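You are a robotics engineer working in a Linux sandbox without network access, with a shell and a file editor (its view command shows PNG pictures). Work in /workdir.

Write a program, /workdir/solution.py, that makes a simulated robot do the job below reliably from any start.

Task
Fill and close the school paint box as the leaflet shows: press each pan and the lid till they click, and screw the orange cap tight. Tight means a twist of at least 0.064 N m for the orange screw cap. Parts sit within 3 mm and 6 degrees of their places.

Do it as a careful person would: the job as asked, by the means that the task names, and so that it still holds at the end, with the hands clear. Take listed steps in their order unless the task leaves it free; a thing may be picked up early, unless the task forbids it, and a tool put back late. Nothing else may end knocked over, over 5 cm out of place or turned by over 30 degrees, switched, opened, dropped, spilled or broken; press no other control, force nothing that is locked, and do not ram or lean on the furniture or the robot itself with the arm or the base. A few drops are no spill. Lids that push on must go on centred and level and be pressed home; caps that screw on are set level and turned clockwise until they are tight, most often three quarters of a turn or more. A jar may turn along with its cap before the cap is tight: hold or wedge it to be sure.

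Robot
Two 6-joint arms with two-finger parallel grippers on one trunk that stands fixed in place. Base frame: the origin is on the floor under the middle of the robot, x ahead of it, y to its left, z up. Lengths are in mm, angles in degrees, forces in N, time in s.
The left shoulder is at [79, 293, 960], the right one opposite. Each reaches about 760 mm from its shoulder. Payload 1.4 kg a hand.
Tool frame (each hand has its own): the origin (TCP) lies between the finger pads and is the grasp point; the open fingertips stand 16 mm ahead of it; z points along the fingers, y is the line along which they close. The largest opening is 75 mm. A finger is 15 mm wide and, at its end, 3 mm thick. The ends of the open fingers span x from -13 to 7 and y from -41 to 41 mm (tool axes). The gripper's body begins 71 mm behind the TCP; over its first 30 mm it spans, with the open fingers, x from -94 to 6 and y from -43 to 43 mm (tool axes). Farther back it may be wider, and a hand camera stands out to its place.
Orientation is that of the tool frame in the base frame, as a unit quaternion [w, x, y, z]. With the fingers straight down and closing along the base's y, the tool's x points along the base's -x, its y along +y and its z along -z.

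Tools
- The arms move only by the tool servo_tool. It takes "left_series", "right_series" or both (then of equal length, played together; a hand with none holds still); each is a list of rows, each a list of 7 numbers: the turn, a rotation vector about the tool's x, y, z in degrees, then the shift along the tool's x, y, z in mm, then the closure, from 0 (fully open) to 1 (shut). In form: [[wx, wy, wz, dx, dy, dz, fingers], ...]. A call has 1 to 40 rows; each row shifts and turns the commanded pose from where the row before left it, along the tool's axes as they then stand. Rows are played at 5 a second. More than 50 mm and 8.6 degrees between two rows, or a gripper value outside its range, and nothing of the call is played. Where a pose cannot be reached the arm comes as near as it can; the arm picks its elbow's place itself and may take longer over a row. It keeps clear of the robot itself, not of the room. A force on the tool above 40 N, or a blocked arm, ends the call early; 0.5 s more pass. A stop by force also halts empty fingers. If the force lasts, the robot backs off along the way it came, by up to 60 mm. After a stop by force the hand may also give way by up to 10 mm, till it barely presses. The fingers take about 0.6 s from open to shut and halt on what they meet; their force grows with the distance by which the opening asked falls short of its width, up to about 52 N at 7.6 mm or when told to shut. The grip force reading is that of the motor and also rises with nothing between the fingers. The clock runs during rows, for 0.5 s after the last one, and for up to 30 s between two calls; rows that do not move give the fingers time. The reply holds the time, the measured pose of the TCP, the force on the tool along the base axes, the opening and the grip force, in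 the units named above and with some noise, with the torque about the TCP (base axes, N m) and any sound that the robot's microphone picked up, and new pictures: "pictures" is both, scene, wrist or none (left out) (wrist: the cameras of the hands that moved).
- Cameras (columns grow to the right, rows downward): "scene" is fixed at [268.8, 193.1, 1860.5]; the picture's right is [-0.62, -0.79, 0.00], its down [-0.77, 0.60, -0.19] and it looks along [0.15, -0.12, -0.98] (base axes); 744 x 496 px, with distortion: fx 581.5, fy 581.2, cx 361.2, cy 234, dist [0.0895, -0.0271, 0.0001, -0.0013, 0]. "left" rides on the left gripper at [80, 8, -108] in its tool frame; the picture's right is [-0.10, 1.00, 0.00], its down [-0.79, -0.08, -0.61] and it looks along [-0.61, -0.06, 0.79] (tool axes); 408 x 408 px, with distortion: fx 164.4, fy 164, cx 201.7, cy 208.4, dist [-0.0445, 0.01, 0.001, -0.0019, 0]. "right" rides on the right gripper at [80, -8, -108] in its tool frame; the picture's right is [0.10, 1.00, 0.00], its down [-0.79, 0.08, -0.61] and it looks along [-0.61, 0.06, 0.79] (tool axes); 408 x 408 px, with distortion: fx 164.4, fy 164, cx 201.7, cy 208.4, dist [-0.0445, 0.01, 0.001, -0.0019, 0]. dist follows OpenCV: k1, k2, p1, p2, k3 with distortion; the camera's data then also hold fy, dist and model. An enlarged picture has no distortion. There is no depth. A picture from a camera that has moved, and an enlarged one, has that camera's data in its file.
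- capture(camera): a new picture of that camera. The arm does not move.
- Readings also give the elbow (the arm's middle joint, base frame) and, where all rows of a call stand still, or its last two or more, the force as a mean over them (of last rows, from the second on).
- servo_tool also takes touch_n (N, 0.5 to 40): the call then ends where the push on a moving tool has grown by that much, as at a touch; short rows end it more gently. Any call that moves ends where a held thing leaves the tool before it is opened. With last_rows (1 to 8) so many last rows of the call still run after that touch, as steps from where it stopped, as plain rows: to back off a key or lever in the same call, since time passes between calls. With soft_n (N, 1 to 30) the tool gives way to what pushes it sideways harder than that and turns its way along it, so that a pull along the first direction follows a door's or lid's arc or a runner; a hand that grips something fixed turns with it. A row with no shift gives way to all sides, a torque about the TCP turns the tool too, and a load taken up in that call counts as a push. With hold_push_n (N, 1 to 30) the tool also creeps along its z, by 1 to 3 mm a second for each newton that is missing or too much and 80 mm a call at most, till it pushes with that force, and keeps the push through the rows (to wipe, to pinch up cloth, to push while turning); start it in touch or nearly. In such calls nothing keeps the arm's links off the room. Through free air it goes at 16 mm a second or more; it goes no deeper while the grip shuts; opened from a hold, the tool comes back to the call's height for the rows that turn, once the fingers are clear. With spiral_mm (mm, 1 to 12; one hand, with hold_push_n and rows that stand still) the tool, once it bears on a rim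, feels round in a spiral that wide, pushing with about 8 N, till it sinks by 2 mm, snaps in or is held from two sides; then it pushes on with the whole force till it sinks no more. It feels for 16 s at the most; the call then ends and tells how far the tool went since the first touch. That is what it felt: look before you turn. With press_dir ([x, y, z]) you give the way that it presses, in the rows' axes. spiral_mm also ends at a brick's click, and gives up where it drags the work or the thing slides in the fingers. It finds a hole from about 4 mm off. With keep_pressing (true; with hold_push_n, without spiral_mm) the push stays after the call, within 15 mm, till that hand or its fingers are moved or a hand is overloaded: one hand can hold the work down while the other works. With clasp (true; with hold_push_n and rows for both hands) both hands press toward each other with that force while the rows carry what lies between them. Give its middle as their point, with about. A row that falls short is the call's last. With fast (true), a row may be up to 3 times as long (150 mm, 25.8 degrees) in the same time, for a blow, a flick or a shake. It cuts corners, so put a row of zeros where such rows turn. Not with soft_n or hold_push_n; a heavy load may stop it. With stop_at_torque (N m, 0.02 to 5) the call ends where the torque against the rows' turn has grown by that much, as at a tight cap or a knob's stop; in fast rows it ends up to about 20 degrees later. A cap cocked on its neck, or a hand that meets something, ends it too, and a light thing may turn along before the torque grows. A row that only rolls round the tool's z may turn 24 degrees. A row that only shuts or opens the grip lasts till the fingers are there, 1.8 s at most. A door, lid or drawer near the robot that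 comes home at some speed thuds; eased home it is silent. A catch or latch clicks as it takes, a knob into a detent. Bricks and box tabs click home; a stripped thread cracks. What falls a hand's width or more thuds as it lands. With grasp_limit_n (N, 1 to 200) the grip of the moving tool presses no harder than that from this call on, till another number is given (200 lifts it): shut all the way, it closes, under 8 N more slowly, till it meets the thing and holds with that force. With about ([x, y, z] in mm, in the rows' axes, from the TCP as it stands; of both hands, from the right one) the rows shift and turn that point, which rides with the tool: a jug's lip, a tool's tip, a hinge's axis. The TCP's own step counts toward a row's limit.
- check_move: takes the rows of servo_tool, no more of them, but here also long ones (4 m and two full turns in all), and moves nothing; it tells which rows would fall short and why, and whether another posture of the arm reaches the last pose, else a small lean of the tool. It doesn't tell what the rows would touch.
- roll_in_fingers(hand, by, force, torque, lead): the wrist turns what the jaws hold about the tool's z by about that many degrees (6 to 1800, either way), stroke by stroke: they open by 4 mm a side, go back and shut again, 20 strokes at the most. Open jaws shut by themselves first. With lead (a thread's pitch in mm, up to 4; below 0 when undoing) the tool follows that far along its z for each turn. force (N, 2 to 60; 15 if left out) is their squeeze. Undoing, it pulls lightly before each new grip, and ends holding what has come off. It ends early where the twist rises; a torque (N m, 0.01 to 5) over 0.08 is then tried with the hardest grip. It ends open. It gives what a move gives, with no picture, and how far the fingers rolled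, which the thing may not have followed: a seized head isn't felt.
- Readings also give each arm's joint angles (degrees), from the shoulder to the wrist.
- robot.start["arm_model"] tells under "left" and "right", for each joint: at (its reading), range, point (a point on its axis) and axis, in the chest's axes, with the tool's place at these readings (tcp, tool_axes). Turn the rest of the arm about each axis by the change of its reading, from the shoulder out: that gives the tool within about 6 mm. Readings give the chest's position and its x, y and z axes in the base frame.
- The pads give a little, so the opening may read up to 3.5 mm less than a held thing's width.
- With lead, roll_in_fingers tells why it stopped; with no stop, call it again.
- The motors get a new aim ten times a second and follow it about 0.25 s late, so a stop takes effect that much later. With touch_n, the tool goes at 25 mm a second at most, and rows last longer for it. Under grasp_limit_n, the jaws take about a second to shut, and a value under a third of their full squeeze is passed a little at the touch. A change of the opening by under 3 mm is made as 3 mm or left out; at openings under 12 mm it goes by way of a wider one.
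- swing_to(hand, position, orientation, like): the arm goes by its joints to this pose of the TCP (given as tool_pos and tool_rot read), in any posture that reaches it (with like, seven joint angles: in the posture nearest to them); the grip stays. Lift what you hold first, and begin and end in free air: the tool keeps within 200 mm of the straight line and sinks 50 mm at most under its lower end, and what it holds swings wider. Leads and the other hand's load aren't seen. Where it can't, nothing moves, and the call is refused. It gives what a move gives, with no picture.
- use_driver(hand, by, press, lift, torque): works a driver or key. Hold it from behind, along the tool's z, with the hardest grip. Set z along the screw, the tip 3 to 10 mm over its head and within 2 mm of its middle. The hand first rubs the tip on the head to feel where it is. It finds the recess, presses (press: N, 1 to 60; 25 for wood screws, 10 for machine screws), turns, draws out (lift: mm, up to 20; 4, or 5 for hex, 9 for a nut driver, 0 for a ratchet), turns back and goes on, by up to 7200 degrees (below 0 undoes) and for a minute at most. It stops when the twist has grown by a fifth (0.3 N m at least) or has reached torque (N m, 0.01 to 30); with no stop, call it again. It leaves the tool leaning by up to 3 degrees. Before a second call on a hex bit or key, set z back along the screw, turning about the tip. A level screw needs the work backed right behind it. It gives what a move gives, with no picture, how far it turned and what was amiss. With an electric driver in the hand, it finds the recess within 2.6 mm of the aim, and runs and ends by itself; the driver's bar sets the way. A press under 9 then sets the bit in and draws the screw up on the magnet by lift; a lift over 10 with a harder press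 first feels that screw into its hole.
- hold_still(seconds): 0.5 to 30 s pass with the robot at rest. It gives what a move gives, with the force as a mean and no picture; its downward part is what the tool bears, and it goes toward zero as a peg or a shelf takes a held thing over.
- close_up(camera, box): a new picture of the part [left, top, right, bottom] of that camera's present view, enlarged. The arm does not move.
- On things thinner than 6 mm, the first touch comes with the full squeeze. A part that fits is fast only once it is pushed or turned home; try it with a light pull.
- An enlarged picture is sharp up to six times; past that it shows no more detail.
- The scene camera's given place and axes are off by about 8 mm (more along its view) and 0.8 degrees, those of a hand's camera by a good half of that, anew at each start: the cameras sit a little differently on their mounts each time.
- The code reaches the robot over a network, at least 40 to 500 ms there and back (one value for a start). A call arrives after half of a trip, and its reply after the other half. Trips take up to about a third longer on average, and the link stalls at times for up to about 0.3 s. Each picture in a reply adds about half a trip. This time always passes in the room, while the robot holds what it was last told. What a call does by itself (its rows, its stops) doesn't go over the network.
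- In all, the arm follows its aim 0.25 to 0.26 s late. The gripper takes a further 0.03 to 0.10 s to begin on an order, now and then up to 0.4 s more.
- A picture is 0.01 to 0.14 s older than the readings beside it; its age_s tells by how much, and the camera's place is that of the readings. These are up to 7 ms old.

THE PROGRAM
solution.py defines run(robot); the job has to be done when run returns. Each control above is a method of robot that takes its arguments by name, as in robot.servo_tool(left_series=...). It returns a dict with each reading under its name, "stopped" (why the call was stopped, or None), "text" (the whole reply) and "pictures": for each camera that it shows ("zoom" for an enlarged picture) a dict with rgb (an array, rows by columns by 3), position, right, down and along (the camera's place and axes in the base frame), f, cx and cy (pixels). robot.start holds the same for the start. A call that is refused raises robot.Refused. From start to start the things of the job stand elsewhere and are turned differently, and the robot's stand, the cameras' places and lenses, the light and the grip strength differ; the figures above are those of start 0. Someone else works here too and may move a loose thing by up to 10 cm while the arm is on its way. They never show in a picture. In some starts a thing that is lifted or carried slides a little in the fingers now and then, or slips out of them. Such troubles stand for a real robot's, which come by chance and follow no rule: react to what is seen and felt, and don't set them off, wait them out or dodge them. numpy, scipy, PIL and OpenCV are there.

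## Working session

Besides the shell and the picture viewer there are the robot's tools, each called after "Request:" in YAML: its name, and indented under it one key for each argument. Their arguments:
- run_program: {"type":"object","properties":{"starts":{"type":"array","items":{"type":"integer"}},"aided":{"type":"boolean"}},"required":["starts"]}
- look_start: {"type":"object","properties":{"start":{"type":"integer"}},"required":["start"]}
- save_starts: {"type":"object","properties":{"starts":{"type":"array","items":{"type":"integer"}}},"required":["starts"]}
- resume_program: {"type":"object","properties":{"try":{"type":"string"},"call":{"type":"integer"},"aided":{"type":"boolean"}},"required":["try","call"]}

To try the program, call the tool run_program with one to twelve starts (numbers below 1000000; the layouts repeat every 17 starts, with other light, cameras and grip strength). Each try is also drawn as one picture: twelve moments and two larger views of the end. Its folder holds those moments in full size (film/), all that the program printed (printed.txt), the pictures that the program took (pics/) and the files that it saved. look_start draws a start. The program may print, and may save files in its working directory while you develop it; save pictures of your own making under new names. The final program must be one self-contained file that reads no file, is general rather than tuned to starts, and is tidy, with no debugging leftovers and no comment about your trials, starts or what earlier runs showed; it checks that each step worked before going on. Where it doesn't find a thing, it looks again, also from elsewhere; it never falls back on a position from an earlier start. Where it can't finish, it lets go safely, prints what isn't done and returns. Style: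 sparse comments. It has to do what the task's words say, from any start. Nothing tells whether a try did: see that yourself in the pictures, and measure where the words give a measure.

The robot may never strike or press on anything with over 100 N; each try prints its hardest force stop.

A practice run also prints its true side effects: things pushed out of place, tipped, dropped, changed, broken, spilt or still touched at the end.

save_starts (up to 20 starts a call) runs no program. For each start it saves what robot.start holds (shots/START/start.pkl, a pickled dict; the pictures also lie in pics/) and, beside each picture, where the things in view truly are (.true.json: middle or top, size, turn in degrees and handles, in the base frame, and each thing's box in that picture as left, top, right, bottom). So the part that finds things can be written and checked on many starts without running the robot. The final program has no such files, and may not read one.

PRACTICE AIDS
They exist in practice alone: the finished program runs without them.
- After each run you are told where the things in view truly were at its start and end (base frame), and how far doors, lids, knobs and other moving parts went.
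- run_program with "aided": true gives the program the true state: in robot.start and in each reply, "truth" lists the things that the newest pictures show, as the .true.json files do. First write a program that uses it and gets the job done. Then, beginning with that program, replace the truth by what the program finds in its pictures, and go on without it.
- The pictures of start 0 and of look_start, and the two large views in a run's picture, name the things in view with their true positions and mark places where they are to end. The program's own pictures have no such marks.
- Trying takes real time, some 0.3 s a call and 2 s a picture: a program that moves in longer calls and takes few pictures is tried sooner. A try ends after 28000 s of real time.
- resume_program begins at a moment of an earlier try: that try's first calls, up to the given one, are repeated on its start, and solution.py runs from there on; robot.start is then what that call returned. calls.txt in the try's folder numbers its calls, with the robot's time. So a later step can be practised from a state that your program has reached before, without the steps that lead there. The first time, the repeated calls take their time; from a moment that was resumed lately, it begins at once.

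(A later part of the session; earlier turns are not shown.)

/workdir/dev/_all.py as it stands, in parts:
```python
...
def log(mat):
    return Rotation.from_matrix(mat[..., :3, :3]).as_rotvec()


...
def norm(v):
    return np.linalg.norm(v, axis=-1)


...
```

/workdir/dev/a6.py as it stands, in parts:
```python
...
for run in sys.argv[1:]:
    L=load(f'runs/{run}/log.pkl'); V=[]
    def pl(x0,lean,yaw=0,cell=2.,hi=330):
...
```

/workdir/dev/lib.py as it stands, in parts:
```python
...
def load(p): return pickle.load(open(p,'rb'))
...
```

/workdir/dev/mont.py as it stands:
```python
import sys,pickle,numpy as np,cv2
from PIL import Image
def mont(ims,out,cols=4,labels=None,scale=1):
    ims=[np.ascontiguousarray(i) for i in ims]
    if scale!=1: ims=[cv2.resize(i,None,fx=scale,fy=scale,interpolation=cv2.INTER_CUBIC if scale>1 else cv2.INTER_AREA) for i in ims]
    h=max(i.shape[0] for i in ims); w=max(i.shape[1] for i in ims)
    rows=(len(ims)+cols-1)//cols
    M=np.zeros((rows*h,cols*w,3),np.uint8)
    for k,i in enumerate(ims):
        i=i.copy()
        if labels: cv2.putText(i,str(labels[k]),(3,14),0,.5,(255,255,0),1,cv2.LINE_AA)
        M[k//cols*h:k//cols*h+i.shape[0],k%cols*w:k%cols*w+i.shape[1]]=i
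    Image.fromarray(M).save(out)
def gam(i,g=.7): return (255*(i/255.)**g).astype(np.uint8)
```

```bash
cd /workdir && free -m; cat /sys/fs/cgroup/memory.max /sys/fs/cgroup/memory.peak /sys/fs/cgroup/memory.events 2>/dev/null; dmesg 2>/dev/null | tail -5; df -h /workdir /tmp | cat; du -sh runs; cat dev/p4.py; cat dev/p3.py | head -20
```

```text
               total        used        free      shared  buff/cache   available
Mem:            3984         313        3744          13         100        3671
Swap:              0           0           0
Filesystem      Size  Used Avail Use% Mounted on
/dev/vda        252G  6.9G   75G   9% /
/dev/vda        252G  6.9G   75G   9% /
5.1G	runs
from p3 import *
from multiprocessing import Pool
def work(run):
    b=setup(run); out=f'{run} {b.arms[0].cal.box[:2,3].round()}: '; n=0; t0=time.time()
    for s in STEPS:
        p=b.part_for(s); sh=p.shape; out+=f'| {s.name[:3]} '
        for step in range(5):
            plan=Plan(b.arms,b.terrain(p),sh,s.goal); n+=1
            try: k=plan.first_grasp(p.pose)
            except Failure: out+='FAIL '; break
            a,H=k.arm,k.hold; c1,T1=plan.to_goal(a,H,k.width); p.holder,p.hold,p.width=a,H,k.width; c2,T2=plan.to_spot(p); p.holder=None
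            sk=round(norm(log(H@k.grasp))/DEG); out+=f'{a.hand[0]}{k.width:.0f}:{tilt(k.place@k.grasp)}{f"~{sk}" if sk else ""}>'
            if c1<=c2: out+=f'G{tilt(T1@inv(H))}({k.cost:.0f}) '; break
            out+=f'{tilt(T2@inv(H))}({k.cost:.0f}) '; f=settling(sh,T2[2,:3])[0]; R=RESTS[f::6]; R=R[np.einsum('ij,rij->r',T2[:3,:3],R).argmax()]; p.pose=pose(R,(*T2[:2,3],sh.half[f%3]))
        p.pose,p.home=s.goal,True
    return out+f' n={n} t={time.time()-t0:.0f}'
if __name__=='__main__':
    with Pool(2) as pool:
        for o in pool.imap(work,sys.argv[1:]): print(o)
from lib import *
np.set_printoptions(precision=1,suppress=True,linewidth=220)
cv2.setNumThreads(1)
SH={s.shape.name:s.shape for s in STEPS}
class FakeArm(Arm):
    def __init__(s,hand,box,seat,values): s.hand=hand; s.cal=Calibration(hand,box,seat); s.cal.values=values
def tilt(T): return round(np.arccos(-T[2,2])/DEG)
def setup(run):
    d=load(f'runs/{run}/parts.pkl'); arms=[FakeArm(h,*c) for h,c in zip(HANDS,d['cal'])]
    b=Bench.__new__(Bench); b.arms=arms; b.parts=[]; b.fixed=furniture(arms[0].cal.box)
    for n,T,paints in d['parts']: p=Part(SH[n],T); p.paints=paints; b.parts.append(p)
    return b
if __name__=='__main__':
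  b=setup(sys.argv[1])
  for s in STEPS:
    p=b.part_for(s)
    if s.name.startswith(sys.argv[2]): break
    p.pose,p.home=s.goal,True
  sh=p.shape; plan=Plan(b.arms,b.terrain(p),sh,s.goal); G=plan.grasps; ter=plan.roomy
  print(p.pose,b.arms[0].cal.box[:3,3],[a.cal.values[6:12]/DEG for a in b.arms])
```

```bash
cd /workdir && sed -n '/===== cap/,/===== eraser/p' runs/027_start61/trace.txt | cut -c1-170 | grep -v '   box\|   track\|   hold\|slid?' | head -70; cat dev/v5.py
```

```text
[1611|427] ===== cap cpu 109
[1611|427] plan left at [-34.9 210.7   5.2] w 31.7 tilt 21 cost 1.8 g [ 0.   4.4 15.6] askew 0 margin 32
[1631|431]  taken 30.8 paint []
[1631|431]  bring insert [ 39. -88.  58.] tilt 22 up [0. 0. 1.]
[1640|435]   offset line_up [-3.3 -0.9  5.   0.5  0.2  0. ] F [ 1.1 -0.9  2.9]
[1645|437]   offset line_up [-0.7 -1.   7.1  0.1 -0.1  0. ] F [0.8 0.2 0.6]
[1649|439]   offset line_up [ 1.8 -1.4  3.9 -0.1 -0.5  0. ] F [0.2 0.5 0.4]
[1653|441]   offset line_up [ 0.1 -0.2 -0.8 -0.3  0.2  0. ] F [ 1.8 -0.6  0.2]
[1658|443]   offset feel_in [-0.9  0.5 -0.3 -0.2  0.4  0. ] F [-0.4  0.2  1. ]
[1658|443]   let_go 41.7 [-0.4  0.2  1. ] [1. 4. 2.] at [ 36.2 -86.8  44. ] yaw -30 w 30.8
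[1666|445]    seat cap 1 0.97 50 [ 0.5 -0.4  0.7  0.3  0.6  0. ]
[1666|445]  inserted cap True [0. 0. 0. 0. 0. 0.]
[1666|445]  stroke left 15 38 [-6.5 -2.7 14.1]
[1670|447]    seat cap 1 0.97 50 [ 0.8 -0.2  2.1 -0.4  1.1 -0. ]
[1687|447]   let_go 40.7 [-2.2  0.6  2.7] [-4.  1.  7.] at [ 37.5 -81.6  46. ] yaw -82 w 30.8
[1694|449]    seat cap 1 0.8 50 [ 0.7  0.2  2.  -0.5  2.   0. ]
[1710|449]   let_go 40.7 [-2.4 -0.2  1.8] [-8. -5.  1.] at [ 37.8 -85.8  45.9] yaw -83 w 30.4
[1716|451]    seat cap 1 0.87 50 [ 0.4  0.8  0.9 -0.4  1.6 -0. ]
[1732|451]   let_go 40.7 [ 9.9 -3.7  0.7] [-2. -5. -4.] at [ 37.1 -82.8  43.3] yaw -83 w 30.0
[1739|453]    seat cap 1 0.76 50 [-0.6  0.5 -2.   0.2  0.6  0. ]
[1754|453]   let_go 40.7 [ 8.8 -3.5  2.3] [-3. -1.  3.] at [ 33.3 -85.6  41.3] yaw -83 w 30.8
[1761|455]    seat cap 1 0.88 44 [ 0.4  0.5  0.3 -0.6  1.4  0. ]
[1776|455]   let_go 40.7 [-2.6  0.4  2.1] [-5. -8.  3.] at [ 37.8 -81.5  43.4] yaw -82 w 30.0
[1782|457]    seat cap 1 0.84 41 [ 0.2  0.3 -0.3 -0.4  1.4  0. ]
[1796|457]   !! left ['tighten', 'fit_in', 'carry_out'] ['stopped in row 5 (left hand): the torque grew by the amount asked; the commanded pose is now the measured one']
[1796|457]   let_go 40.7 [-5.  3.  1.] [ 0. -5. -6.] at [ 46.5 -90.7  45.7] yaw -7 w 19.9
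[1801|459]    seat cap 1 0.93 44 [-0.2  0.9 -0.8 -0.5  0.9  0. ]
[1813|459]   !! left ['tighten', 'fit_in', 'carry_out'] ['stopped in row 3 (left hand): the torque grew by the amount asked; the commanded pose is now the measured one']
[1813|459]   let_go 40.7 [ 5.8 -3.7 -0.5] [ 0.  5. -2.] at [ 31.4 -89.8  42.5] yaw 14 w 30.4
[1817|461]    seat cap 1 0.94 50 [ 0.2  0.3 -0.7 -0.5  1.2  0. ]
[1820|461] ===== brush cpu 113
[1820|461] plan left at [-75.5 279.6  13.1] w 8.6 tilt 7 cost 0.4 g [  0.  -11.4  -1.5] askew 0 margin 17
[1839|465]  taken 7.8 paint []
[1839|465]  bring insert [-53.   28.   44.4] tilt 7 up [ 0. -1.  0.]
[1847|469]   offset line_up [-1.   0.3 -0.6  0.1  0.7  0.4] F [-0.9 -0.4  0. ]
[1851|471]   offset line_up [ 0.2 -0.1  2.1 -0.3  0.3 -0.2] F [-1.4  1.   0.7]
[1856|473]   offset line_up [ 0.5  0.9 -1.   0.1 -0.2 -0. ] F [-0.5 -0.1  0.5]
[1860|475]   offset line_up [ 0.3  0.1  0.4  0.  -0.3  0. ] F [-1.8  0.9 -0.4]
[1865|477]   offset feel_in [-0.8  0.3 -0.2  0.2 -0.1  0. ] F [ 0.7 -1.   1.2]
[1865|477]   let_go 18.6 [ 0.7 -1.   1.2] [-2.  4.  2.] at [-52.7  26.2  26.4] yaw -90 w 7.8
[1873|479]    seat brush 1 0.98 94 [ 0.5 -0.4  0.4 -0.3 -0.  -0. ]
[1873|479]  inserted brush True [0. 0. 0. 0. 0. 0.]
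[1873|479] ===== eraser cpu 116
from lib import *
L=load(glob.glob('runs/'+sys.argv[1])[0]+'/log.pkl'); idx=[]
for a in sys.argv[2:]:
    idx+=list(range(*map(int,a.split(':')))) if ':' in a else [int(a)]
ims=[]
for i in idx:
    l=L[i]; im=gam(cv2.imdecode(l['jpg'],1)[...,::-1].copy())
    for u in l.get('uv',[]):
        if abs(u).max()<2000: cv2.circle(im,tuple((u*16).round().astype(int).tolist()),12,(255,0,0),-1,cv2.LINE_AA,4)
    ims.append(im)
mont(ims,'pics/a.png',min(4,len(ims)),[f"{i} {L[i]['tag']} {L[i].get('share') or 0:.2f}" for i in idx])
```

View /workdir/runs/027_start61/film.png

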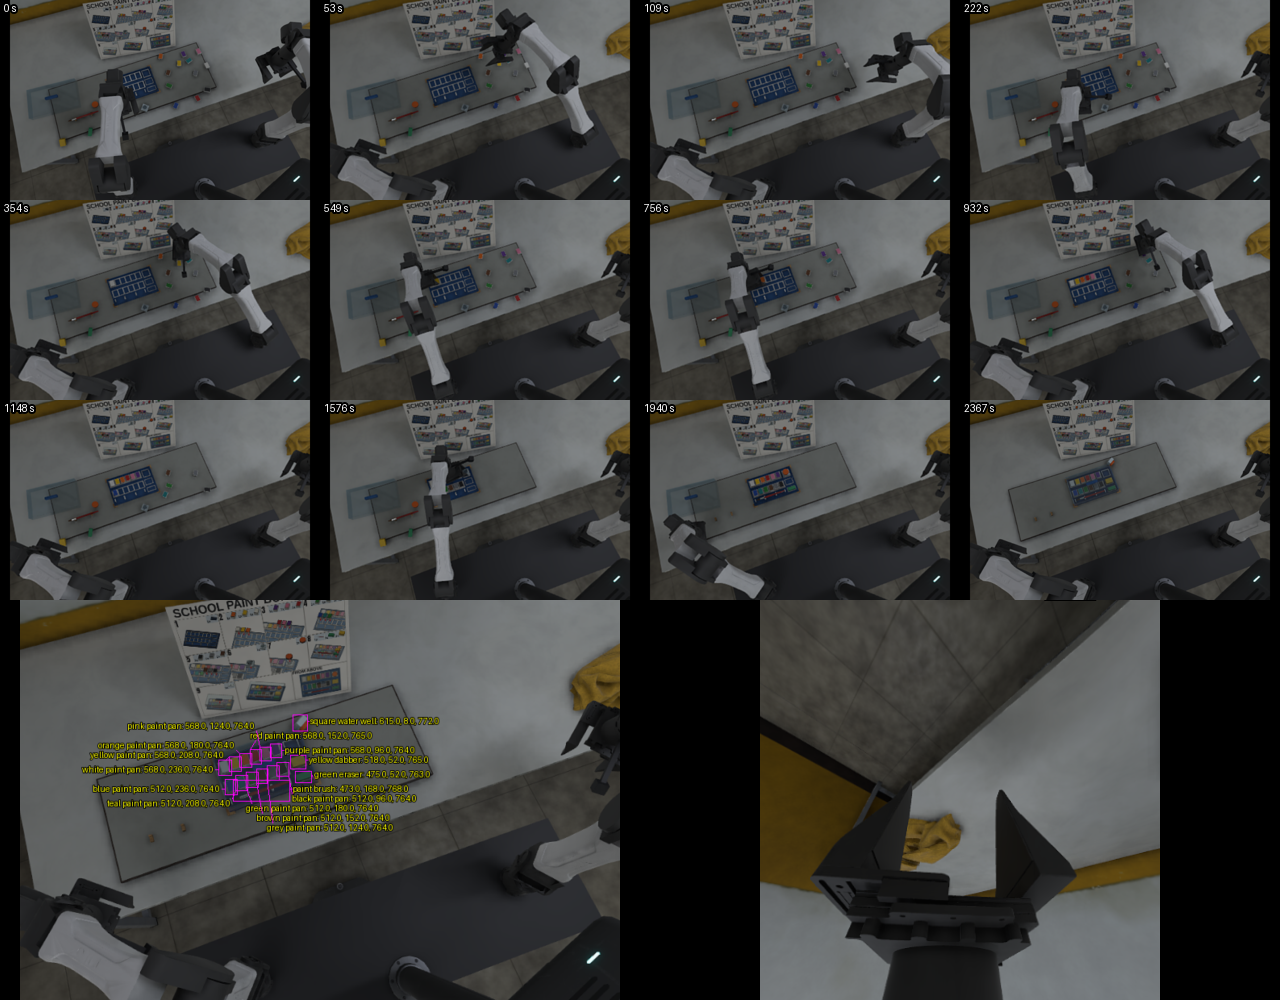

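```bash
cd /workdir && sed -n '/===== lid/,$p' runs/027_start61/trace.txt | cut -c1-150 | head -48; echo; sed -n '/===== lid/,$p' runs/027_start61/trace.txt | cut -c1-150 | tail -42
```

```text
[1978|514] ===== lid cpu 120
[1978|514] plan left at [ 58.4 392.1  17.3] w 60.0 tilt 35 cost 3.1 g [-7.   0.  37.8] askew 0 margin 27
[1984|515]    track find<take 0.83 290 [ 1.8  0.6 -1.   0.2  0.1 -0.1] open 74.9
[1991|516]    track find<take 0.81 261 [ 1.2 -0.7 -0.7  0.1 -0.  -0. ] open 74.9
[1997|517]    track find<take 0.75 246 [ 1.   0.6 -0.9 -0.   0.   0.1] open 74.9
[2000|518]    track find<take 0.79 247 [ 1.4 -0.4 -0.8 -0.1  0.  -0. ] open 74.9
[2004|519]    hold take 0.82 231 1 [-0.6  0.  -0.3 -0.2  0.   0. ] open 59.7
[2004|519]  taken 59.7 paint []
[2004|519]  bring insert [ 0.   0.  54.3] tilt 38 up [0. 0. 1.]
[2008|520]    slid? 0.5 228 [ 0.9  0.1 -0.9 -0.6 -0.5 -0.8]
[2008|520]    hold bring 0.49 231 2 [-0.  0.  0. -0. -0. -0.] open 59.7
[2008|521]    box l False 0.7 512 [ 0.1  1.1  0.2 -0.   0.   0.3]
[2008|522]    box l False 0.71 542 [ 0.   0.9  0.3 -0.1 -0.   0.2]
[2008|522] **  inserted lid False [ 59.8 393.   -9.8  -3.4   2.7  -5.2]
[2008|522]  bring put_down [ 59.8 393.   40.5] tilt 35 up [-0.  -0.1  1. ]
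[2015|523]    hold bring 0.81 231 3 [ 0.  0. -0. -0.  0.  0.] open 59.7
[2019|523]   let_go 75.0 [-1.  -1.1  1.3] [-9.  0.  0.] at [ 52.1 397.1  54.8] yaw -5 w 59.7
[2026|523] plan left at [ 57.3 394.5  16.5] w 60.0 tilt 35 cost 3.0 g [-7.   0.  37.8] askew 0 margin 26
[2028|524]    track find<take 0.83 279 [-0.5  1.3  0.7 -0.8 -0.8  0.2] open 74.9
[2034|525]    track find<take 0.83 260 [-2.   1.3  0.3 -0.1  0.1  0.1] open 74.9
[2041|526]    track find<take 0.77 251 [ 0.2 -0.9  0.5 -0.  -0.1 -0.1] open 74.9
[2045|527]    track find<take 0.79 251 [-0.7 -0.1  0.8  0.   0.  -0.1] open 74.9
[2049|528]    slid? 0.79 234 [-0.3 -0.  -0.6  0.1  0.2  0.2]
[2049|528]    hold take 0.78 235 1 [-0.3  0.  -0.3 -0.   0.1  0.2] open 59.3
[2049|528]  taken 59.3 paint []
[2049|528]  bring insert [ 0.   0.  54.3] tilt 37 up [0. 0. 1.]
[2054|529]    slid? 0.51 235 [-0.5  0.1  0.1 -0.2  0.2 -0.3]
[2054|529]    hold bring 0.48 235 2 [-0.   0.  -0.1  0.   0.  -0. ] open 59.3
[2054|530]    box l False 0.69 512 [ 0.1  0.8  0.  -0.1  0.1  0.3]
[2054|531]    box l False 0.7 542 [ 0.1  0.9 -0.  -0.1  0.1  0.3]
[2054|531] **  inserted lid False [ 56.6 395.7  -9.   -4.    2.2  -4.7]
[2054|531]  bring put_down [ 56.6 395.7  41.3] tilt 36 up [-0.  -0.1  1. ]
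[2060|532]    slid? 0.79 233 [ 0.1 -0.  -0.2  0.1  0.2  0. ]
[2060|532]    hold bring 0.78 235 3 [ 0. -0. -0.  0.  0.  0.] open 59.3
[2064|532]   let_go 75.0 [-2.1  0.4  0.7] [-3.  0.  4.] at [ 48.  400.7  58.2] yaw -4 w 59.3
[2071|532] plan left at [ 54.1 397.7  17.3] w 60.0 tilt 35 cost 3.1 g [-7.   0.  37.8] askew 0 margin 28
[2073|533]    track find<take 0.83 284 [ 3.5  1.9 -1.3  0.8  0.3  1.5] open 74.9
[2078|534]    track find<take 0.82 263 [ 2.3 -2.  -1.6  0.   0.2 -0.1] open 74.9
[2085|535]    track find<take 0.8 248 [ 1.3  1.8 -1.3  0.1  0.1  0.3] open 74.9
[2091|536]    track find<take 0.78 253 [ 2.3  0.1 -1.3 -0.1 -0.1  0. ] open 74.9
[2095|537]    slid? 0.8 237 [-0.5 -0.1 -0.6  0.2  0.   0. ]
[2095|537]    hold take 0.78 238 1 [-0.5 -0.  -0.3  0.2 -0.1  0. ] open 59.7
[2095|537]  taken 59.7 paint []
[2095|537]  bring insert [ 0.   0.  54.3] tilt 37 up [0. 0. 1.]
[2100|538]    slid? 0.48 243 [-0.8  0.   0.5 -0.   0.4  0. ]
[2100|538]    hold bring 0.48 238 2 [-0.  -0.  -0.1  0.   0.  -0. ] open 59.7
[2100|539]    box l False 0.71 513 [ 0.2  0.9  0.3 -0.   0.1  0.3]
[2100|540]    box l False 0.7 541 [ 0.3  0.8  0.3 -0.1 -0.   0.2]

[2274|574]  bring put_down [ 53.6 404.1  39.8] tilt 35 up [-0.  -0.1  1. ]
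[2280|575]    slid? 0.79 232 [ 0.2  0.1 -0.4 -0.1  0.3  0. ]
[2280|575]    hold bring 0.77 233 3 [ 0.   0.  -0.1 -0.   0.1  0. ] open 59.3
[2286|575]   let_go 75.0 [1.3 1.  2.3] [-18.  25.  -3.] at [ 47.2 407.1  53.2] yaw 0 w 59.3
[2293|575] plan left at [ 53.1 405.2  15.8] w 60.0 tilt 28 cost 2.8 g [-5.7  0.  37.2] askew 0 margin 3
[2294|576]    track find<take 0.8 282 [-1.1  0.5 -0.4 -0.1  0.4  0.1] open 74.9
[2300|577]    track find<take 0.84 271 [ 0.4  0.1 -0.1 -0.   0.   0. ] open 74.9
[2305|578]    track find<take 0.83 252 [ 0.   0.6 -0.1 -0.  -0.   0. ] open 74.9
[2309|579]    hold take 0.84 238 1 [-0.4 -0.  -0.1  0.   0.   0. ] open 59.7
[2309|579]  taken 59.7 paint []
[2309|579]  bring insert [ 0.   0.  54.3] tilt 30 up [0. 0. 1.]
[2313|580]    slid? 0.63 243 [-1.7  0.   1.5 -0.4  0.3 -0.5]
[2313|580]    hold bring 0.53 238 2 [-0.  -0.   0.1 -0.  -0.  -0. ] open 59.7
[2313|581]    box l True 0.78 494 [ 0.3  1.2  0.3 -0.   0.1  0.3]
[2318|582]    slid? 0.61 235 [ 1.2  0.  -0.8 -0.2 -0.4 -0.2]
[2318|582]    hold offset 0.52 238 3 [-0.  0.  0. -0. -0. -0.] open 59.7
[2318|583]    box l True 0.76 486 [-0.3 -0.  -0.1 -0.  -0.1  0. ]
[2318|583]   offset line_up [ 4.2  1.1  3.6 -0.2 -0.5  0.2] F [ 0.2  0.3 -0.2]
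[2323|584]    slid? 0.64 243 [-1.7 -0.   1.4  0.1  0.4  0.1]
[2323|584]    hold offset 0.51 238 4 [-0.1 -0.   0.  -0.  -0.  -0. ] open 59.7
[2323|585]    box l True 0.77 496 [ 0.1 -0.2 -0.1 -0.  -0.  -0. ]
[2323|585]   offset line_up [ 1.8 -1.7  1.6 -0.2 -0.6 -0.3] F [-0.1  0.1 -0.9]
[2328|586]    slid? 0.62 241 [-1.2 -0.   1.   0.1  0.3  0.2]
[2328|586]    hold offset 0.52 238 4 [-0.1  0.   0.  -0.   0.1 -0. ] open 59.7
[2328|587]    box l True 0.75 498 [-0.1  0.   0.1 -0.  -0.  -0. ]
[2328|587]   offset line_up [ 0.3 -1.3  2.4 -0.1 -0.3 -0.3] F [-0.7 -0.6 -1.8]
[2333|588]    slid? 0.62 240 [-0.8 -0.   0.8 -0.1  0.2 -0.1]
[2333|588]    hold offset 0.53 238 4 [-0.1  0.  -0.   0.   0.   0. ] open 59.7
[2333|589]    box l True 0.76 498 [-0.1 -0.6  0.1 -0.  -0.  -0.1]
[2333|589]   offset line_up [ 0.2 -1.1  1.7 -0.1 -0.2  0.2] F [-0.9 -0.6 -0.6]
[2341|590]    slid? 0.58 241 [-0.6 -0.   0.7  0.1  0.1  0.2]
[2341|590]    hold offset 0.53 238 4 [-0. -0.  0. -0.  0. -0.] open 59.7
[2341|591]    box l True 0.76 493 [ 0.  -0.3 -0.2 -0.   0.  -0. ]
[2341|591]   offset feel_in [-0.9  0.2 -3.4  0.   0.1 -0.2] F [-1.1  0.9  0.9]
[2346|592]    slid? 0.57 233 [ 2.7  0.  -1.3  0.1 -1.  -0. ]
[2346|592]    hold offset 0.51 238 4 [-0.1 -0.   0.  -0.   0.  -0.1] open 59.7
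[2346|593]    box l True 0.75 485 [-0.1 -0.5 -0.  -0.   0.  -0.1]
[2346|593]   offset feel_in [ 0.5  0.   0.2 -0.  -0.2 -0. ] F [ 0.4 -0.5  0.7]
[2356|593]   !! left ['follow', 'press', 'insert'] ['heard: snap']
[2356|593]   pressed clicks 13 [-1.1 -0.1 21.3] [-12. -23.  -3.]
[2356|593]   let_go 70.0 [-1.1 -0.1 21.3] [-12. -23.  -3.] at [-9.9  1.4 56.4] yaw 0 w 59.7
[2363|593]  inserted lid True [0. 0. 0. 0. 0. 0.]
```

```bash
cd /workdir && cat > dev/t1.py <<'E'
from lib import *
np.set_printoptions(precision=0,suppress=True)
for run in sys.argv[2:]:
    L=load(f'runs/{run}/log.pkl'); last=None; print(run)
    for i,l in enumerate(L):
        for t in l.get('truth') or []:
            if sys.argv[1] in t['name']:
                k=(tuple(np.round(t['middle'])),t.get('turn'),t.get('tilt'))
                if last is None or norm(np.subtract(k[0],last[0]))>1.5: print(' ',i,round(l['time']),l['tag'],np.array(k[0]),{a:b for a,b in t.items() if a not in('name','middle','box','size','top','handles')}); last=k
E
python dev/t1.py well 027_start61 027_start54 027_start64 027_start66 | cut -c1-170 | awk '/^0/{print;next} {print}' | tail -70
```

```text
027_start61Traceback (most recent call last):
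  File "/workdir/dev/t1.py", line 8, in <module>
    k=(tuple(np.round(t['middle'])),t.get('turn'),t.get('tilt'))
                      ~^^^^^^^^^^
KeyError: 'middle'
```

```bash
cd /workdir && sed -i "s/t\['middle'\]/t.get('middle') or t.get('top')/" dev/t1.py && python dev/t1.py well 027_start61 027_start54 027_start64 027_start66 | cut -c1-150 | awk '/^0/{n=0;print;next} {n++; a[n]=$0; print}' | tail -60; python dev/v5.py 027_start61 513 520 521 530 581 589 591 593
```

```text
027_start61AttributeError: 'NoneType' object has no attribute 'rint'

The above exception was the direct cause of the following exception:

Traceback (most recent call last):
  File "/workdir/dev/t1.py", line 8, in <module>
    k=(tuple(np.round(t.get('middle') or t.get('top'))),t.get('turn'),t.get('tilt'))
             ~~~~~~~~^^^^^^^^^^^^^^^^^^^^^^^^^^^^^^^^^
TypeError: loop of ufunc does not support argument 0 of type NoneType which has no callable rint method
```

View /workdir/pics/a.png

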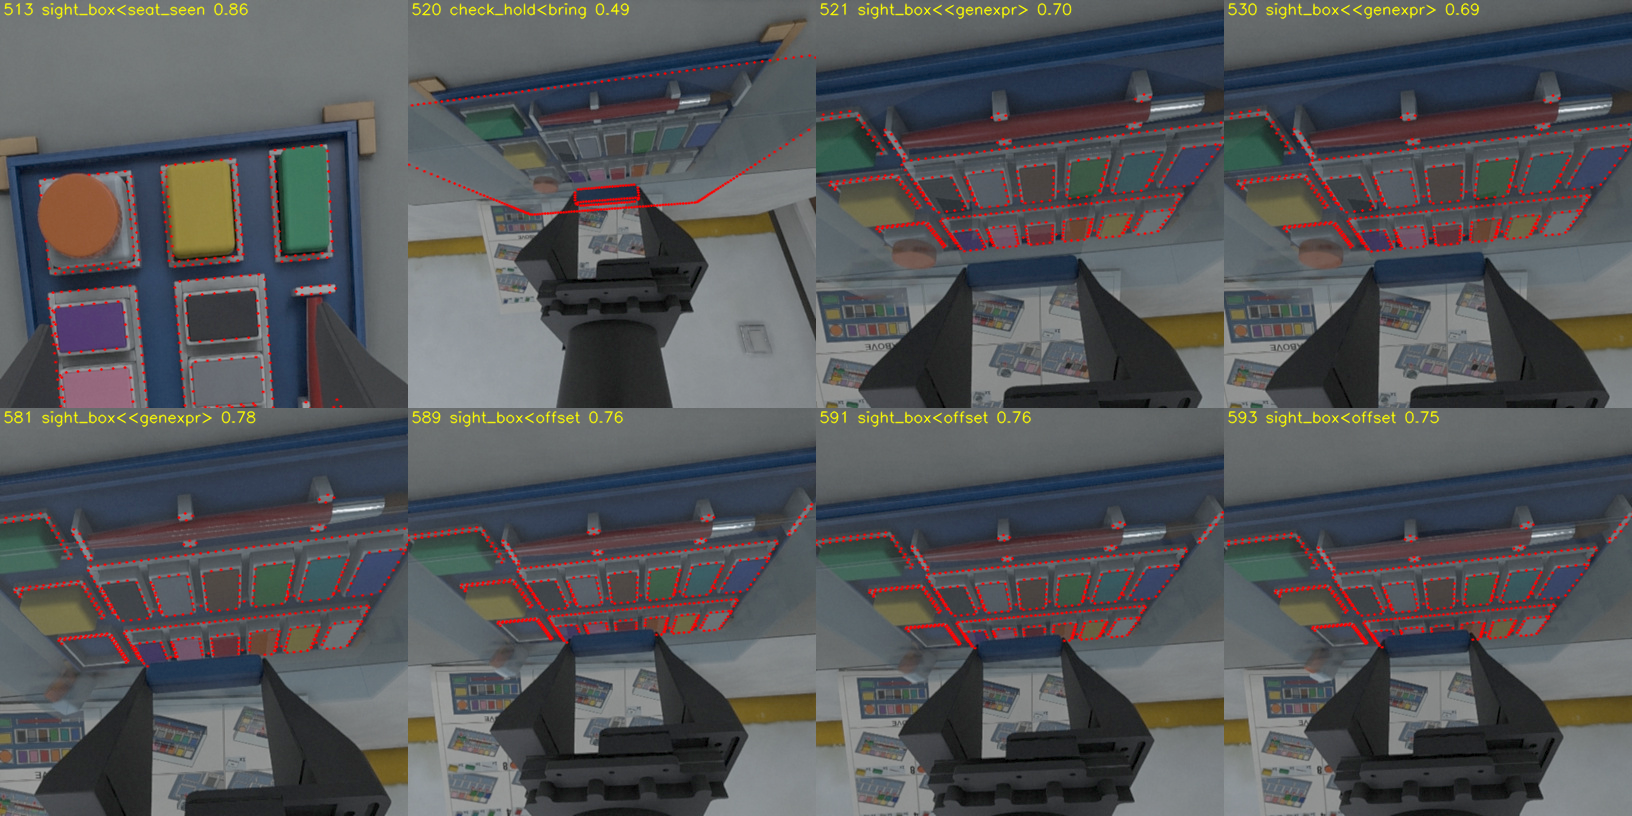

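```bash
cd /workdir && python - <<'E'
import pickle
L=pickle.load(open('runs/027_start61/log.pkl','rb'))
print([l for l in L if l.get('truth')][300]['truth'][:2])
E
```

```text
[{'name': 'paint brush', 'centre': [451.0, 420.0, 764.0], 'size': [152.0, 9.0, 9.0], 'yaw': -90.0, 'tilt': 15, 'foot_top_z': [759.0, 770.0]}, {'name': 'yellow dabber', 'centre': [362.0, 543.0, 758.0], 'size': [36.0, 26.0, 18.0], 'yaw': 169.0, 'tilt': 30, 'foot_top_z': [740.0, 775.0]}]
```

```bash
cd /workdir && cat > dev/t1.py <<'E'
from lib import *
np.set_printoptions(precision=0,suppress=True)
for run in sys.argv[3:]:
    L=load(f'runs/{run}/log.pkl'); last=None; print(run)
    for i,l in enumerate(L):
        for t in l.get('truth') or []:
            if sys.argv[1] in t['name'] and l['time']>float(sys.argv[2]):
                k=np.array(t['centre'])
                if last is None or norm(k-last)>1.5: print(' ',i,round(l['time']),l['tag'],k,t['yaw'],t.get('tilt')); last=k
E
python dev/t1.py well 1600 027_start61 027_start64;python dev/t1.py well 1800 027_start54; python dev/t1.py well 1100 027_start66; python dev/t1.py black 1200 027_start64; grep -h "box . False" runs/027_start*/trace.txt | awk '{print $5,$6}' | sort | awk '{printf "%s/%s ",$1,$2}'
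```

```text
027_start61
  424 1603 check_hold<offset [565.  52. 770.] 90.0 1
  426 1611 sight_box<seat_seen [566.  52. 768.] 90.0 0
  448 1694 sight_box<seat_seen [567.  53. 769.] 90.0 1
  458 1801 sight_box<seat_seen [565.  53. 768.] 90.0 0
  532 2060 check_hold<bring [566.  57. 775.] 92.0 72
  550 2155 check_hold<bring [614.  90. 772.] -77.0 69
  555 2188 check_hold<bring [613.  38. 772.] -171.0 72
  558 2195 check_hold<bring [614.  41. 772.] -175.0 68
  564 2236 check_hold<bring [612.  39. 773.] -166.0 76
  567 2243 check_hold<bring [613.  42. 772.] -174.0 67
  572 2274 check_hold<bring [612.  19. 774.] 108.0 90
  575 2280 check_hold<bring [616.  26. 772.] -168.0 72
  580 2313 check_hold<bring [611.   9. 772.] 66.0 111
  586 2328 check_hold<offset [613.   8. 772.] 62.0 109
  590 2341 check_hold<offset [615.   8. 772.] 59.0 108
027_start64
  385 1604 sight_box<seat_seen [ 563. -151.  772.] 89.0 1
  400 1651 check_hold<bring [ 565. -131.  785.] -90.0 115
  406 1694 check_hold<bring [ 563. -151.  772.] 89.0 1
  409 1700 check_hold<bring [ 565. -130.  785.] -90.0 115
  414 1733 check_hold<bring [ 563. -167.  782.] 91.0 14
  417 1739 check_hold<bring [ 565. -151.  772.] 90.0 1
  426 1786 check_hold<bring [ 564. -147.  779.] 88.0 69
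  435 1826 check_hold<bring [ 575. -103.  790.] -107.0 179
  441 1864 check_hold<bring [ 564. -150.  775.] -66.0 179
  444 1870 check_hold<bring [ 565. -155.  780.] -104.0 158
  450 1904 check_hold<bring [ 560. -172.  783.] -103.0 168
  453 1910 check_hold<bring [ 566. -148.  775.] -81.0 179
  462 1955 check_hold<bring [ 630. -103.  769.] -10.0 90
027_start54
  411 1817 sight_box<seat_seen [616. -98. 768.] -2.0 0
  425 1976 sight_box<seat_seen [614. -98. 768.] 0.0 0
  500 2354 check_hold<bring [612. -90. 778.] 0.0 82
  505 2389 check_hold<bring [ 603. -134.  772.] -10.0 28
  511 2406 check_hold<offset [ 605. -133.  773.] -8.0 36
  513 2411 check_hold<offset [ 607. -132.  773.] -8.0 37
  515 2420 check_hold<offset [ 609. -131.  774.] -9.0 36
  517 2425 check_hold<insert [ 611. -131.  774.] -10.0 34
  519 2430 sight_box<offset [ 613. -130.  774.] -11.0 32
  526 2457 check_hold<bring [ 602. -139.  770.] -3.0 23
  532 2474 check_hold<offset [ 604. -140.  770.] -2.0 24
  535 2479 sight_box<offset [ 606. -139.  770.] -1.0 24
  538 2493 check_hold<insert [ 608. -138.  770.] -2.0 26
  541 2504 check_hold<offset [ 608. -136.  770.] -3.0 30
  543 2515 check_hold<bring [ 606. -140.  770.] -2.0 23
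  547 2526 check_hold<offset [ 607. -141.  769.] 0.0 22
  552 2537 sight_box<offset [ 609. -141.  769.] -1.0 22
  554 2546 sight_box<offset [ 611. -140.  769.] -1.0 22
  558 2562 check_hold<offset [ 612. -139.  770.] -1.0 24
  560 2573 check_hold<bring [ 607. -140.  770.] -3.0 22
  565 2584 sight_box<offset [ 609. -140.  770.] -3.0 24
  570 2603 check_hold<offset [ 612. -139.  770.] -2.0 25
  573 2614 check_hold<offset [ 614. -137.  770.] -2.0 27
  581 2642 check_hold<offset [ 616. -138.  770.] -1.0 26
  587 2659 check_hold<offset [ 618. -138.  770.] -1.0 26
  589 2667 check_hold<offset [ 621. -137.  770.] -1.0 27
  592 2678 check_hold<offset [ 622. -136.  771.] -3.0 30
  596 2695 check_hold<bring [ 633. -135.  772.] -28.0 20
  598 2701 check_hold<offset [ 635. -137.  771.] -27.0 22
  600 2706 check_hold<offset [ 638. -137.  771.] -29.0 22
  602 2712 check_hold<offset [ 640. -136.  772.] -29.0 23
  604 2718 check_hold<offset [ 642. -135.  772.] -29.0 24
  606 2726 check_hold<offset [ 644. -134.  772.] -28.0 25
  609 2736 check_hold<offset [ 644. -132.  773.] -27.0 27
  615 2759 check_hold<bring [ 635. -135.  772.] -24.0 20
  617 2764 check_hold<offset [ 636. -137.  771.] -23.0 23
  619 2770 check_hold<offset [ 639. -135.  772.] -23.0 25
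  623 2781 check_hold<offset [ 641. -134.  772.] -19.0 28
  627 2794 check_hold<insert [ 643. -133.  772.] -19.0 27
  632 2810 check_hold<offset [ 645. -133.  772.] -21.0 27
  634 2822 check_hold<bring [ 636. -137.  771.] -20.0 21
  636 2828 check_hold<offset [ 639. -139.  771.] -19.0 22
  638 2834 check_hold<offset [ 652. -148.  768.] -47.0 9
  646 2859 check_hold<insert [ 653. -146.  770.] -47.0 3
  647 2865 check_hold<offset [ 654. -147.  768.] -47.0 8
  651 2882 check_hold<bring [ 654. -145.  768.] -47.0 10
  657 2900 check_hold<offset [ 657. -147.  767.] -51.0 12
027_start66
  318 1107 sight_box<seat_seen [466. -99. 768.] 88.0 0
  435 1562 check_hold<bring [469. -80. 781.] -119.0 110
  442 1598 check_hold<bring [466. -96. 775.] 91.0 73
  445 1604 check_hold<bring [472. -91. 779.] 9.0 84
  452 1645 check_hold<bring [ 462. -100.  779.] 59.0 51
  455 1650 check_hold<bring [480. -56. 787.] -92.0 180
  462 1692 check_hold<bring [477. -90. 780.] -90.0 180
027_start64
  306 1203 sight_box<seat_seen [ 508. -106.  766.] -92.0 1
  316 1309 sight_box<seat_seen [ 511. -107.  766.] -91.0 1
  435 1826 check_hold<bring [ 513. -105.  766.] -90.0 1
0.16/667 0.26/522 0.28/526 0.31/524 0.44/523 0.53/542 0.53/542 0.54/415 0.54/542 0.54/542 0.55/540 0.55/542 0.55/542 0.55/542 0.55/542 0.55/542 0.56/510 0.56/511 0.56/513 0.56/528 0.56/539 0.56/539 0.56/540 0.56/540 0.56/542 0.56/542 0.57/510 0.57/531 0.57/539 0.57/539 0.57/540 0.57/541 0.57/542 0.58/538 0.58/539 0.58/540 0.58/540 0.58/540 0.58/542 0.59/511 0.59/511 0.59/541 0.59/541 0.6/485 0.6/509 0.6/510 0.6/514 0.6/515 0.6/515 0.6/515 0.6/537 0.61/510 0.61/510 0.61/511 0.61/514 0.62/501 0.62/509 0.62/510 0.62/511 0.62/513 0.62/519 0.62/524 0.63/510 0.63/510 0.63/511 0.63/515 0.63/515 0.63/516 0.63/516 0.63/517 0.63/517 0.64/517 0.67/492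 0.69/323 0.69/495 0.69/512 0.69/517 0.7/512 0.7/512 0.7/514 0.7/541 0.7/542 0.7/542 0.7/600 0.71/506 0.71/513 0.71/534 0.71/542 0.72/376 0.72/442 0.72/496 0.72/516 0.72/522 0.72/523 0.72/531 0.72/574 0.73/144 0.73/480 0.73/486 0.73/490 0.73/491 0.73/495 0.73/498 0.73/499 0.73/502 0.73/512 0.73/516 0.73/517 0.73/519 0.73/521 0.73/522 0.73/523 0.73/523 0.73/525 0.73/525 0.73/536 0.74/285 0.74/414 0.74/443 0.74/489 0.74/500 0.74/511 0.74/511 0.74/512 0.74/514 0.74/520 0.74/520 0.74/521 0.74/521 0.74/521 0.74/522 0.74/522 0.74/522 0.74/522 0.74/523 0.74/523 0.74/523 0.74/523 0.74/525 0.74/525 0.74/525 0.74/539 0.74/662 0.75/491 0.75/507 0.75/508 0.75/514 0.75/515 0.75/515 0.75/515 0.75/521 0.75/522 0.75/522 0.75/524 0.75/524 0.75/524 0.75/524 0.75/524 0.75/524 0.75/524 0.75/525 0.75/525 0.75/525 
```

```bash
cd /workdir && sed -n '/===== lid/,$p' runs/027_start54/trace.txt | cut -c1-150 | grep -v "slid?\|   hold\|   track" | sed -n '8,50p'; python dev/v5.py 027_start54 515 517 519 521 523 525 -2 -1
```

```text
[2347|499]  bring put_down [ 55.3 300.3  43.5] tilt 37 up [-0. -0.  1.]
[2359|500]   let_go 75.0 [0.5 0.4 3.4] [ 2. 31.  0.] at [ 49.  296.1  56.5] yaw -10 w 59.2
[2367|500] plan left at [ 55.9 294.6  19.5] w 60.0 tilt 37 cost 3.1 g [-7.  -0.  37.8] askew 0 margin 48
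[2384|504]  taken 59.2 paint []
[2384|504]  bring insert [ 0.   0.  54.3] tilt 38 up [0. 0. 1.]
[2389|506]    box l True 0.75 506 [ 0.7  1.4  0.1  0.2  0.  -0.1]
[2395|508]    box l False 0.72 516 [-0.1  1.  -0.5 -0.   0.1  0. ]
[2395|508]   offset line_up [ -2.1  18.6 -10.5   2.2   1.2   0.6] F [ 0.9 -1.6  3.8]
[2400|510]    box l False 0.72 522 [-0.   2.  -1.   0.1  0.1  0.1]
[2400|510]   offset line_up [ -2.7  17.  -10.1   2.    1.5   0.8] F [ 0.5 -3.3  5. ]
[2406|512]    box l False 0.72 523 [-0.3  2.8 -1.5  0.1  0.1  0.1]
[2406|512]   offset line_up [ -4.2  14.1 -10.4   2.3   1.5   0.9] F [ 0.9 -5.8  6.9]
[2411|514]    box l False 0.73 523 [-0.3  3.5 -1.9  0.2  0.2  0.1]
[2411|514]   offset line_up [ -5.5  13.1 -10.    2.3   1.5   0.7] F [-0.5 -3.7  7.4]
[2420|516]    box l False 0.62 524 [-1.1  3.4 -2.1  0.2  0.3  0.2]
[2420|516]   offset feel_in [ -7.2  11.1 -16.    2.3   1.9   0.4] F [-2.3 -3.1 10.1]
[2430|519]    box l False 0.75 524 [-0.3  3.7 -2.3  0.2  0.2  0.2]
[2430|519]   offset line_up [ -8.9   9.7 -10.8   2.6   1.8  -0.2] F [-4.8 -0.7  8.4]
[2435|521]    box l False 0.44 523 [-1.6  2.8 -1.2  0.2  0.2  0.2]
[2435|521]   offset line_up [ -9.3   9.3 -10.4   2.4   2.   -0.3] F [ 0.6 -5.3  8.1]
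[2441|523]    box l False 0.31 524 [-5.8  6.3 -4.  -1.  -0.7  2.2]
[2441|523]   offset line_up [-8.6  8.6 -9.6  2.1  1.9 -0.3] F [-2.7 -1.4  8.5]
[2446|525]    box l False 0.26 522 [-8.2  7.2 -4.4 -1.5 -0.6  2.8]
[2446|525]   offset line_up [-8.1  8.3 -9.   2.   1.6 -0.1] F [ 0.2 -5.4 10.4]
[2452|525] **   !! left ['follow', 'dip', 'line_up'] ['stops so far: 10', 'stopped in row 10 (left hand): the arm was blocked; the commanded pose is n
[2452|525] ** SETBACK lid stopped in row 10 (left hand): the arm was blocked; the comm follow dip line_up
[2454|525]  bring insert [ 0.   0.  54.3] tilt 38 up [0. 0. 1.]
[2457|527]    box l True 0.76 515 [1.2 2.8 0.3 0.1 0.  0.2]
[2463|529]    box l False 0.74 525 [-0.1  0.7 -0.5  0.   0.1  0. ]
[2463|529]   offset line_up [ -4.4  14.5 -12.6   2.9   1.4   0.8] F [-0.4 -0.3  1.3]
[2468|531]    box l False 0.73 525 [-0.   1.2 -1.4  0.1  0.1  0. ]
[2468|531]   offset line_up [ -5.   14.2 -11.4   2.9   1.2   0.5] F [-0.4 -2.1  3.1]
[2474|533]    box l True 0.75 514 [-0.6  1.6 -1.5  0.1  0.2 -0. ]
[2474|533]   offset line_up [ -6.1  15.6 -12.8   2.8   1.3   0.4] F [-1.2 -2.2  4.2]
[2479|535]    box l True 0.75 522 [ 0.   0.7 -0.5  0.1  0.1 -0. ]
[2479|535]   offset line_up [ -7.1  15.3 -12.9   2.7   2.    0.4] F [-2.2 -1.5  6.5]
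[2488|537]    box l False 0.74 522 [-0.5  0.4 -0.9  0.1  0.1 -0. ]
[2488|537]   offset feel_in [ -8.   14.2 -18.5   2.5   2.7   0.2] F [-1.3 -3.1  9.1]
[2498|540]    box l False 0.74 523 [-0.5  0.8 -0.7  0.1  0.1  0. ]
[2498|540]   offset line_up [ -8.5  12.5 -12.7   2.7   2.7  -0.1] F [-1.9 -2.7  8. ]
[2504|542]    box l False 0.74 521 [-1.6  1.8 -1.6  0.3  0.2 -0. ]
[2504|542]   offset line_up [ -7.7  11.9 -11.5   2.4   2.6   0. ] F [-5.5 -1.   8.7]
[2510|542] **   !! left ['follow', 'dip', 'line_up'] ['stops so far: 11', 'stopped in row 10 (left hand): the arm was blocked; the commanded pose is n
```

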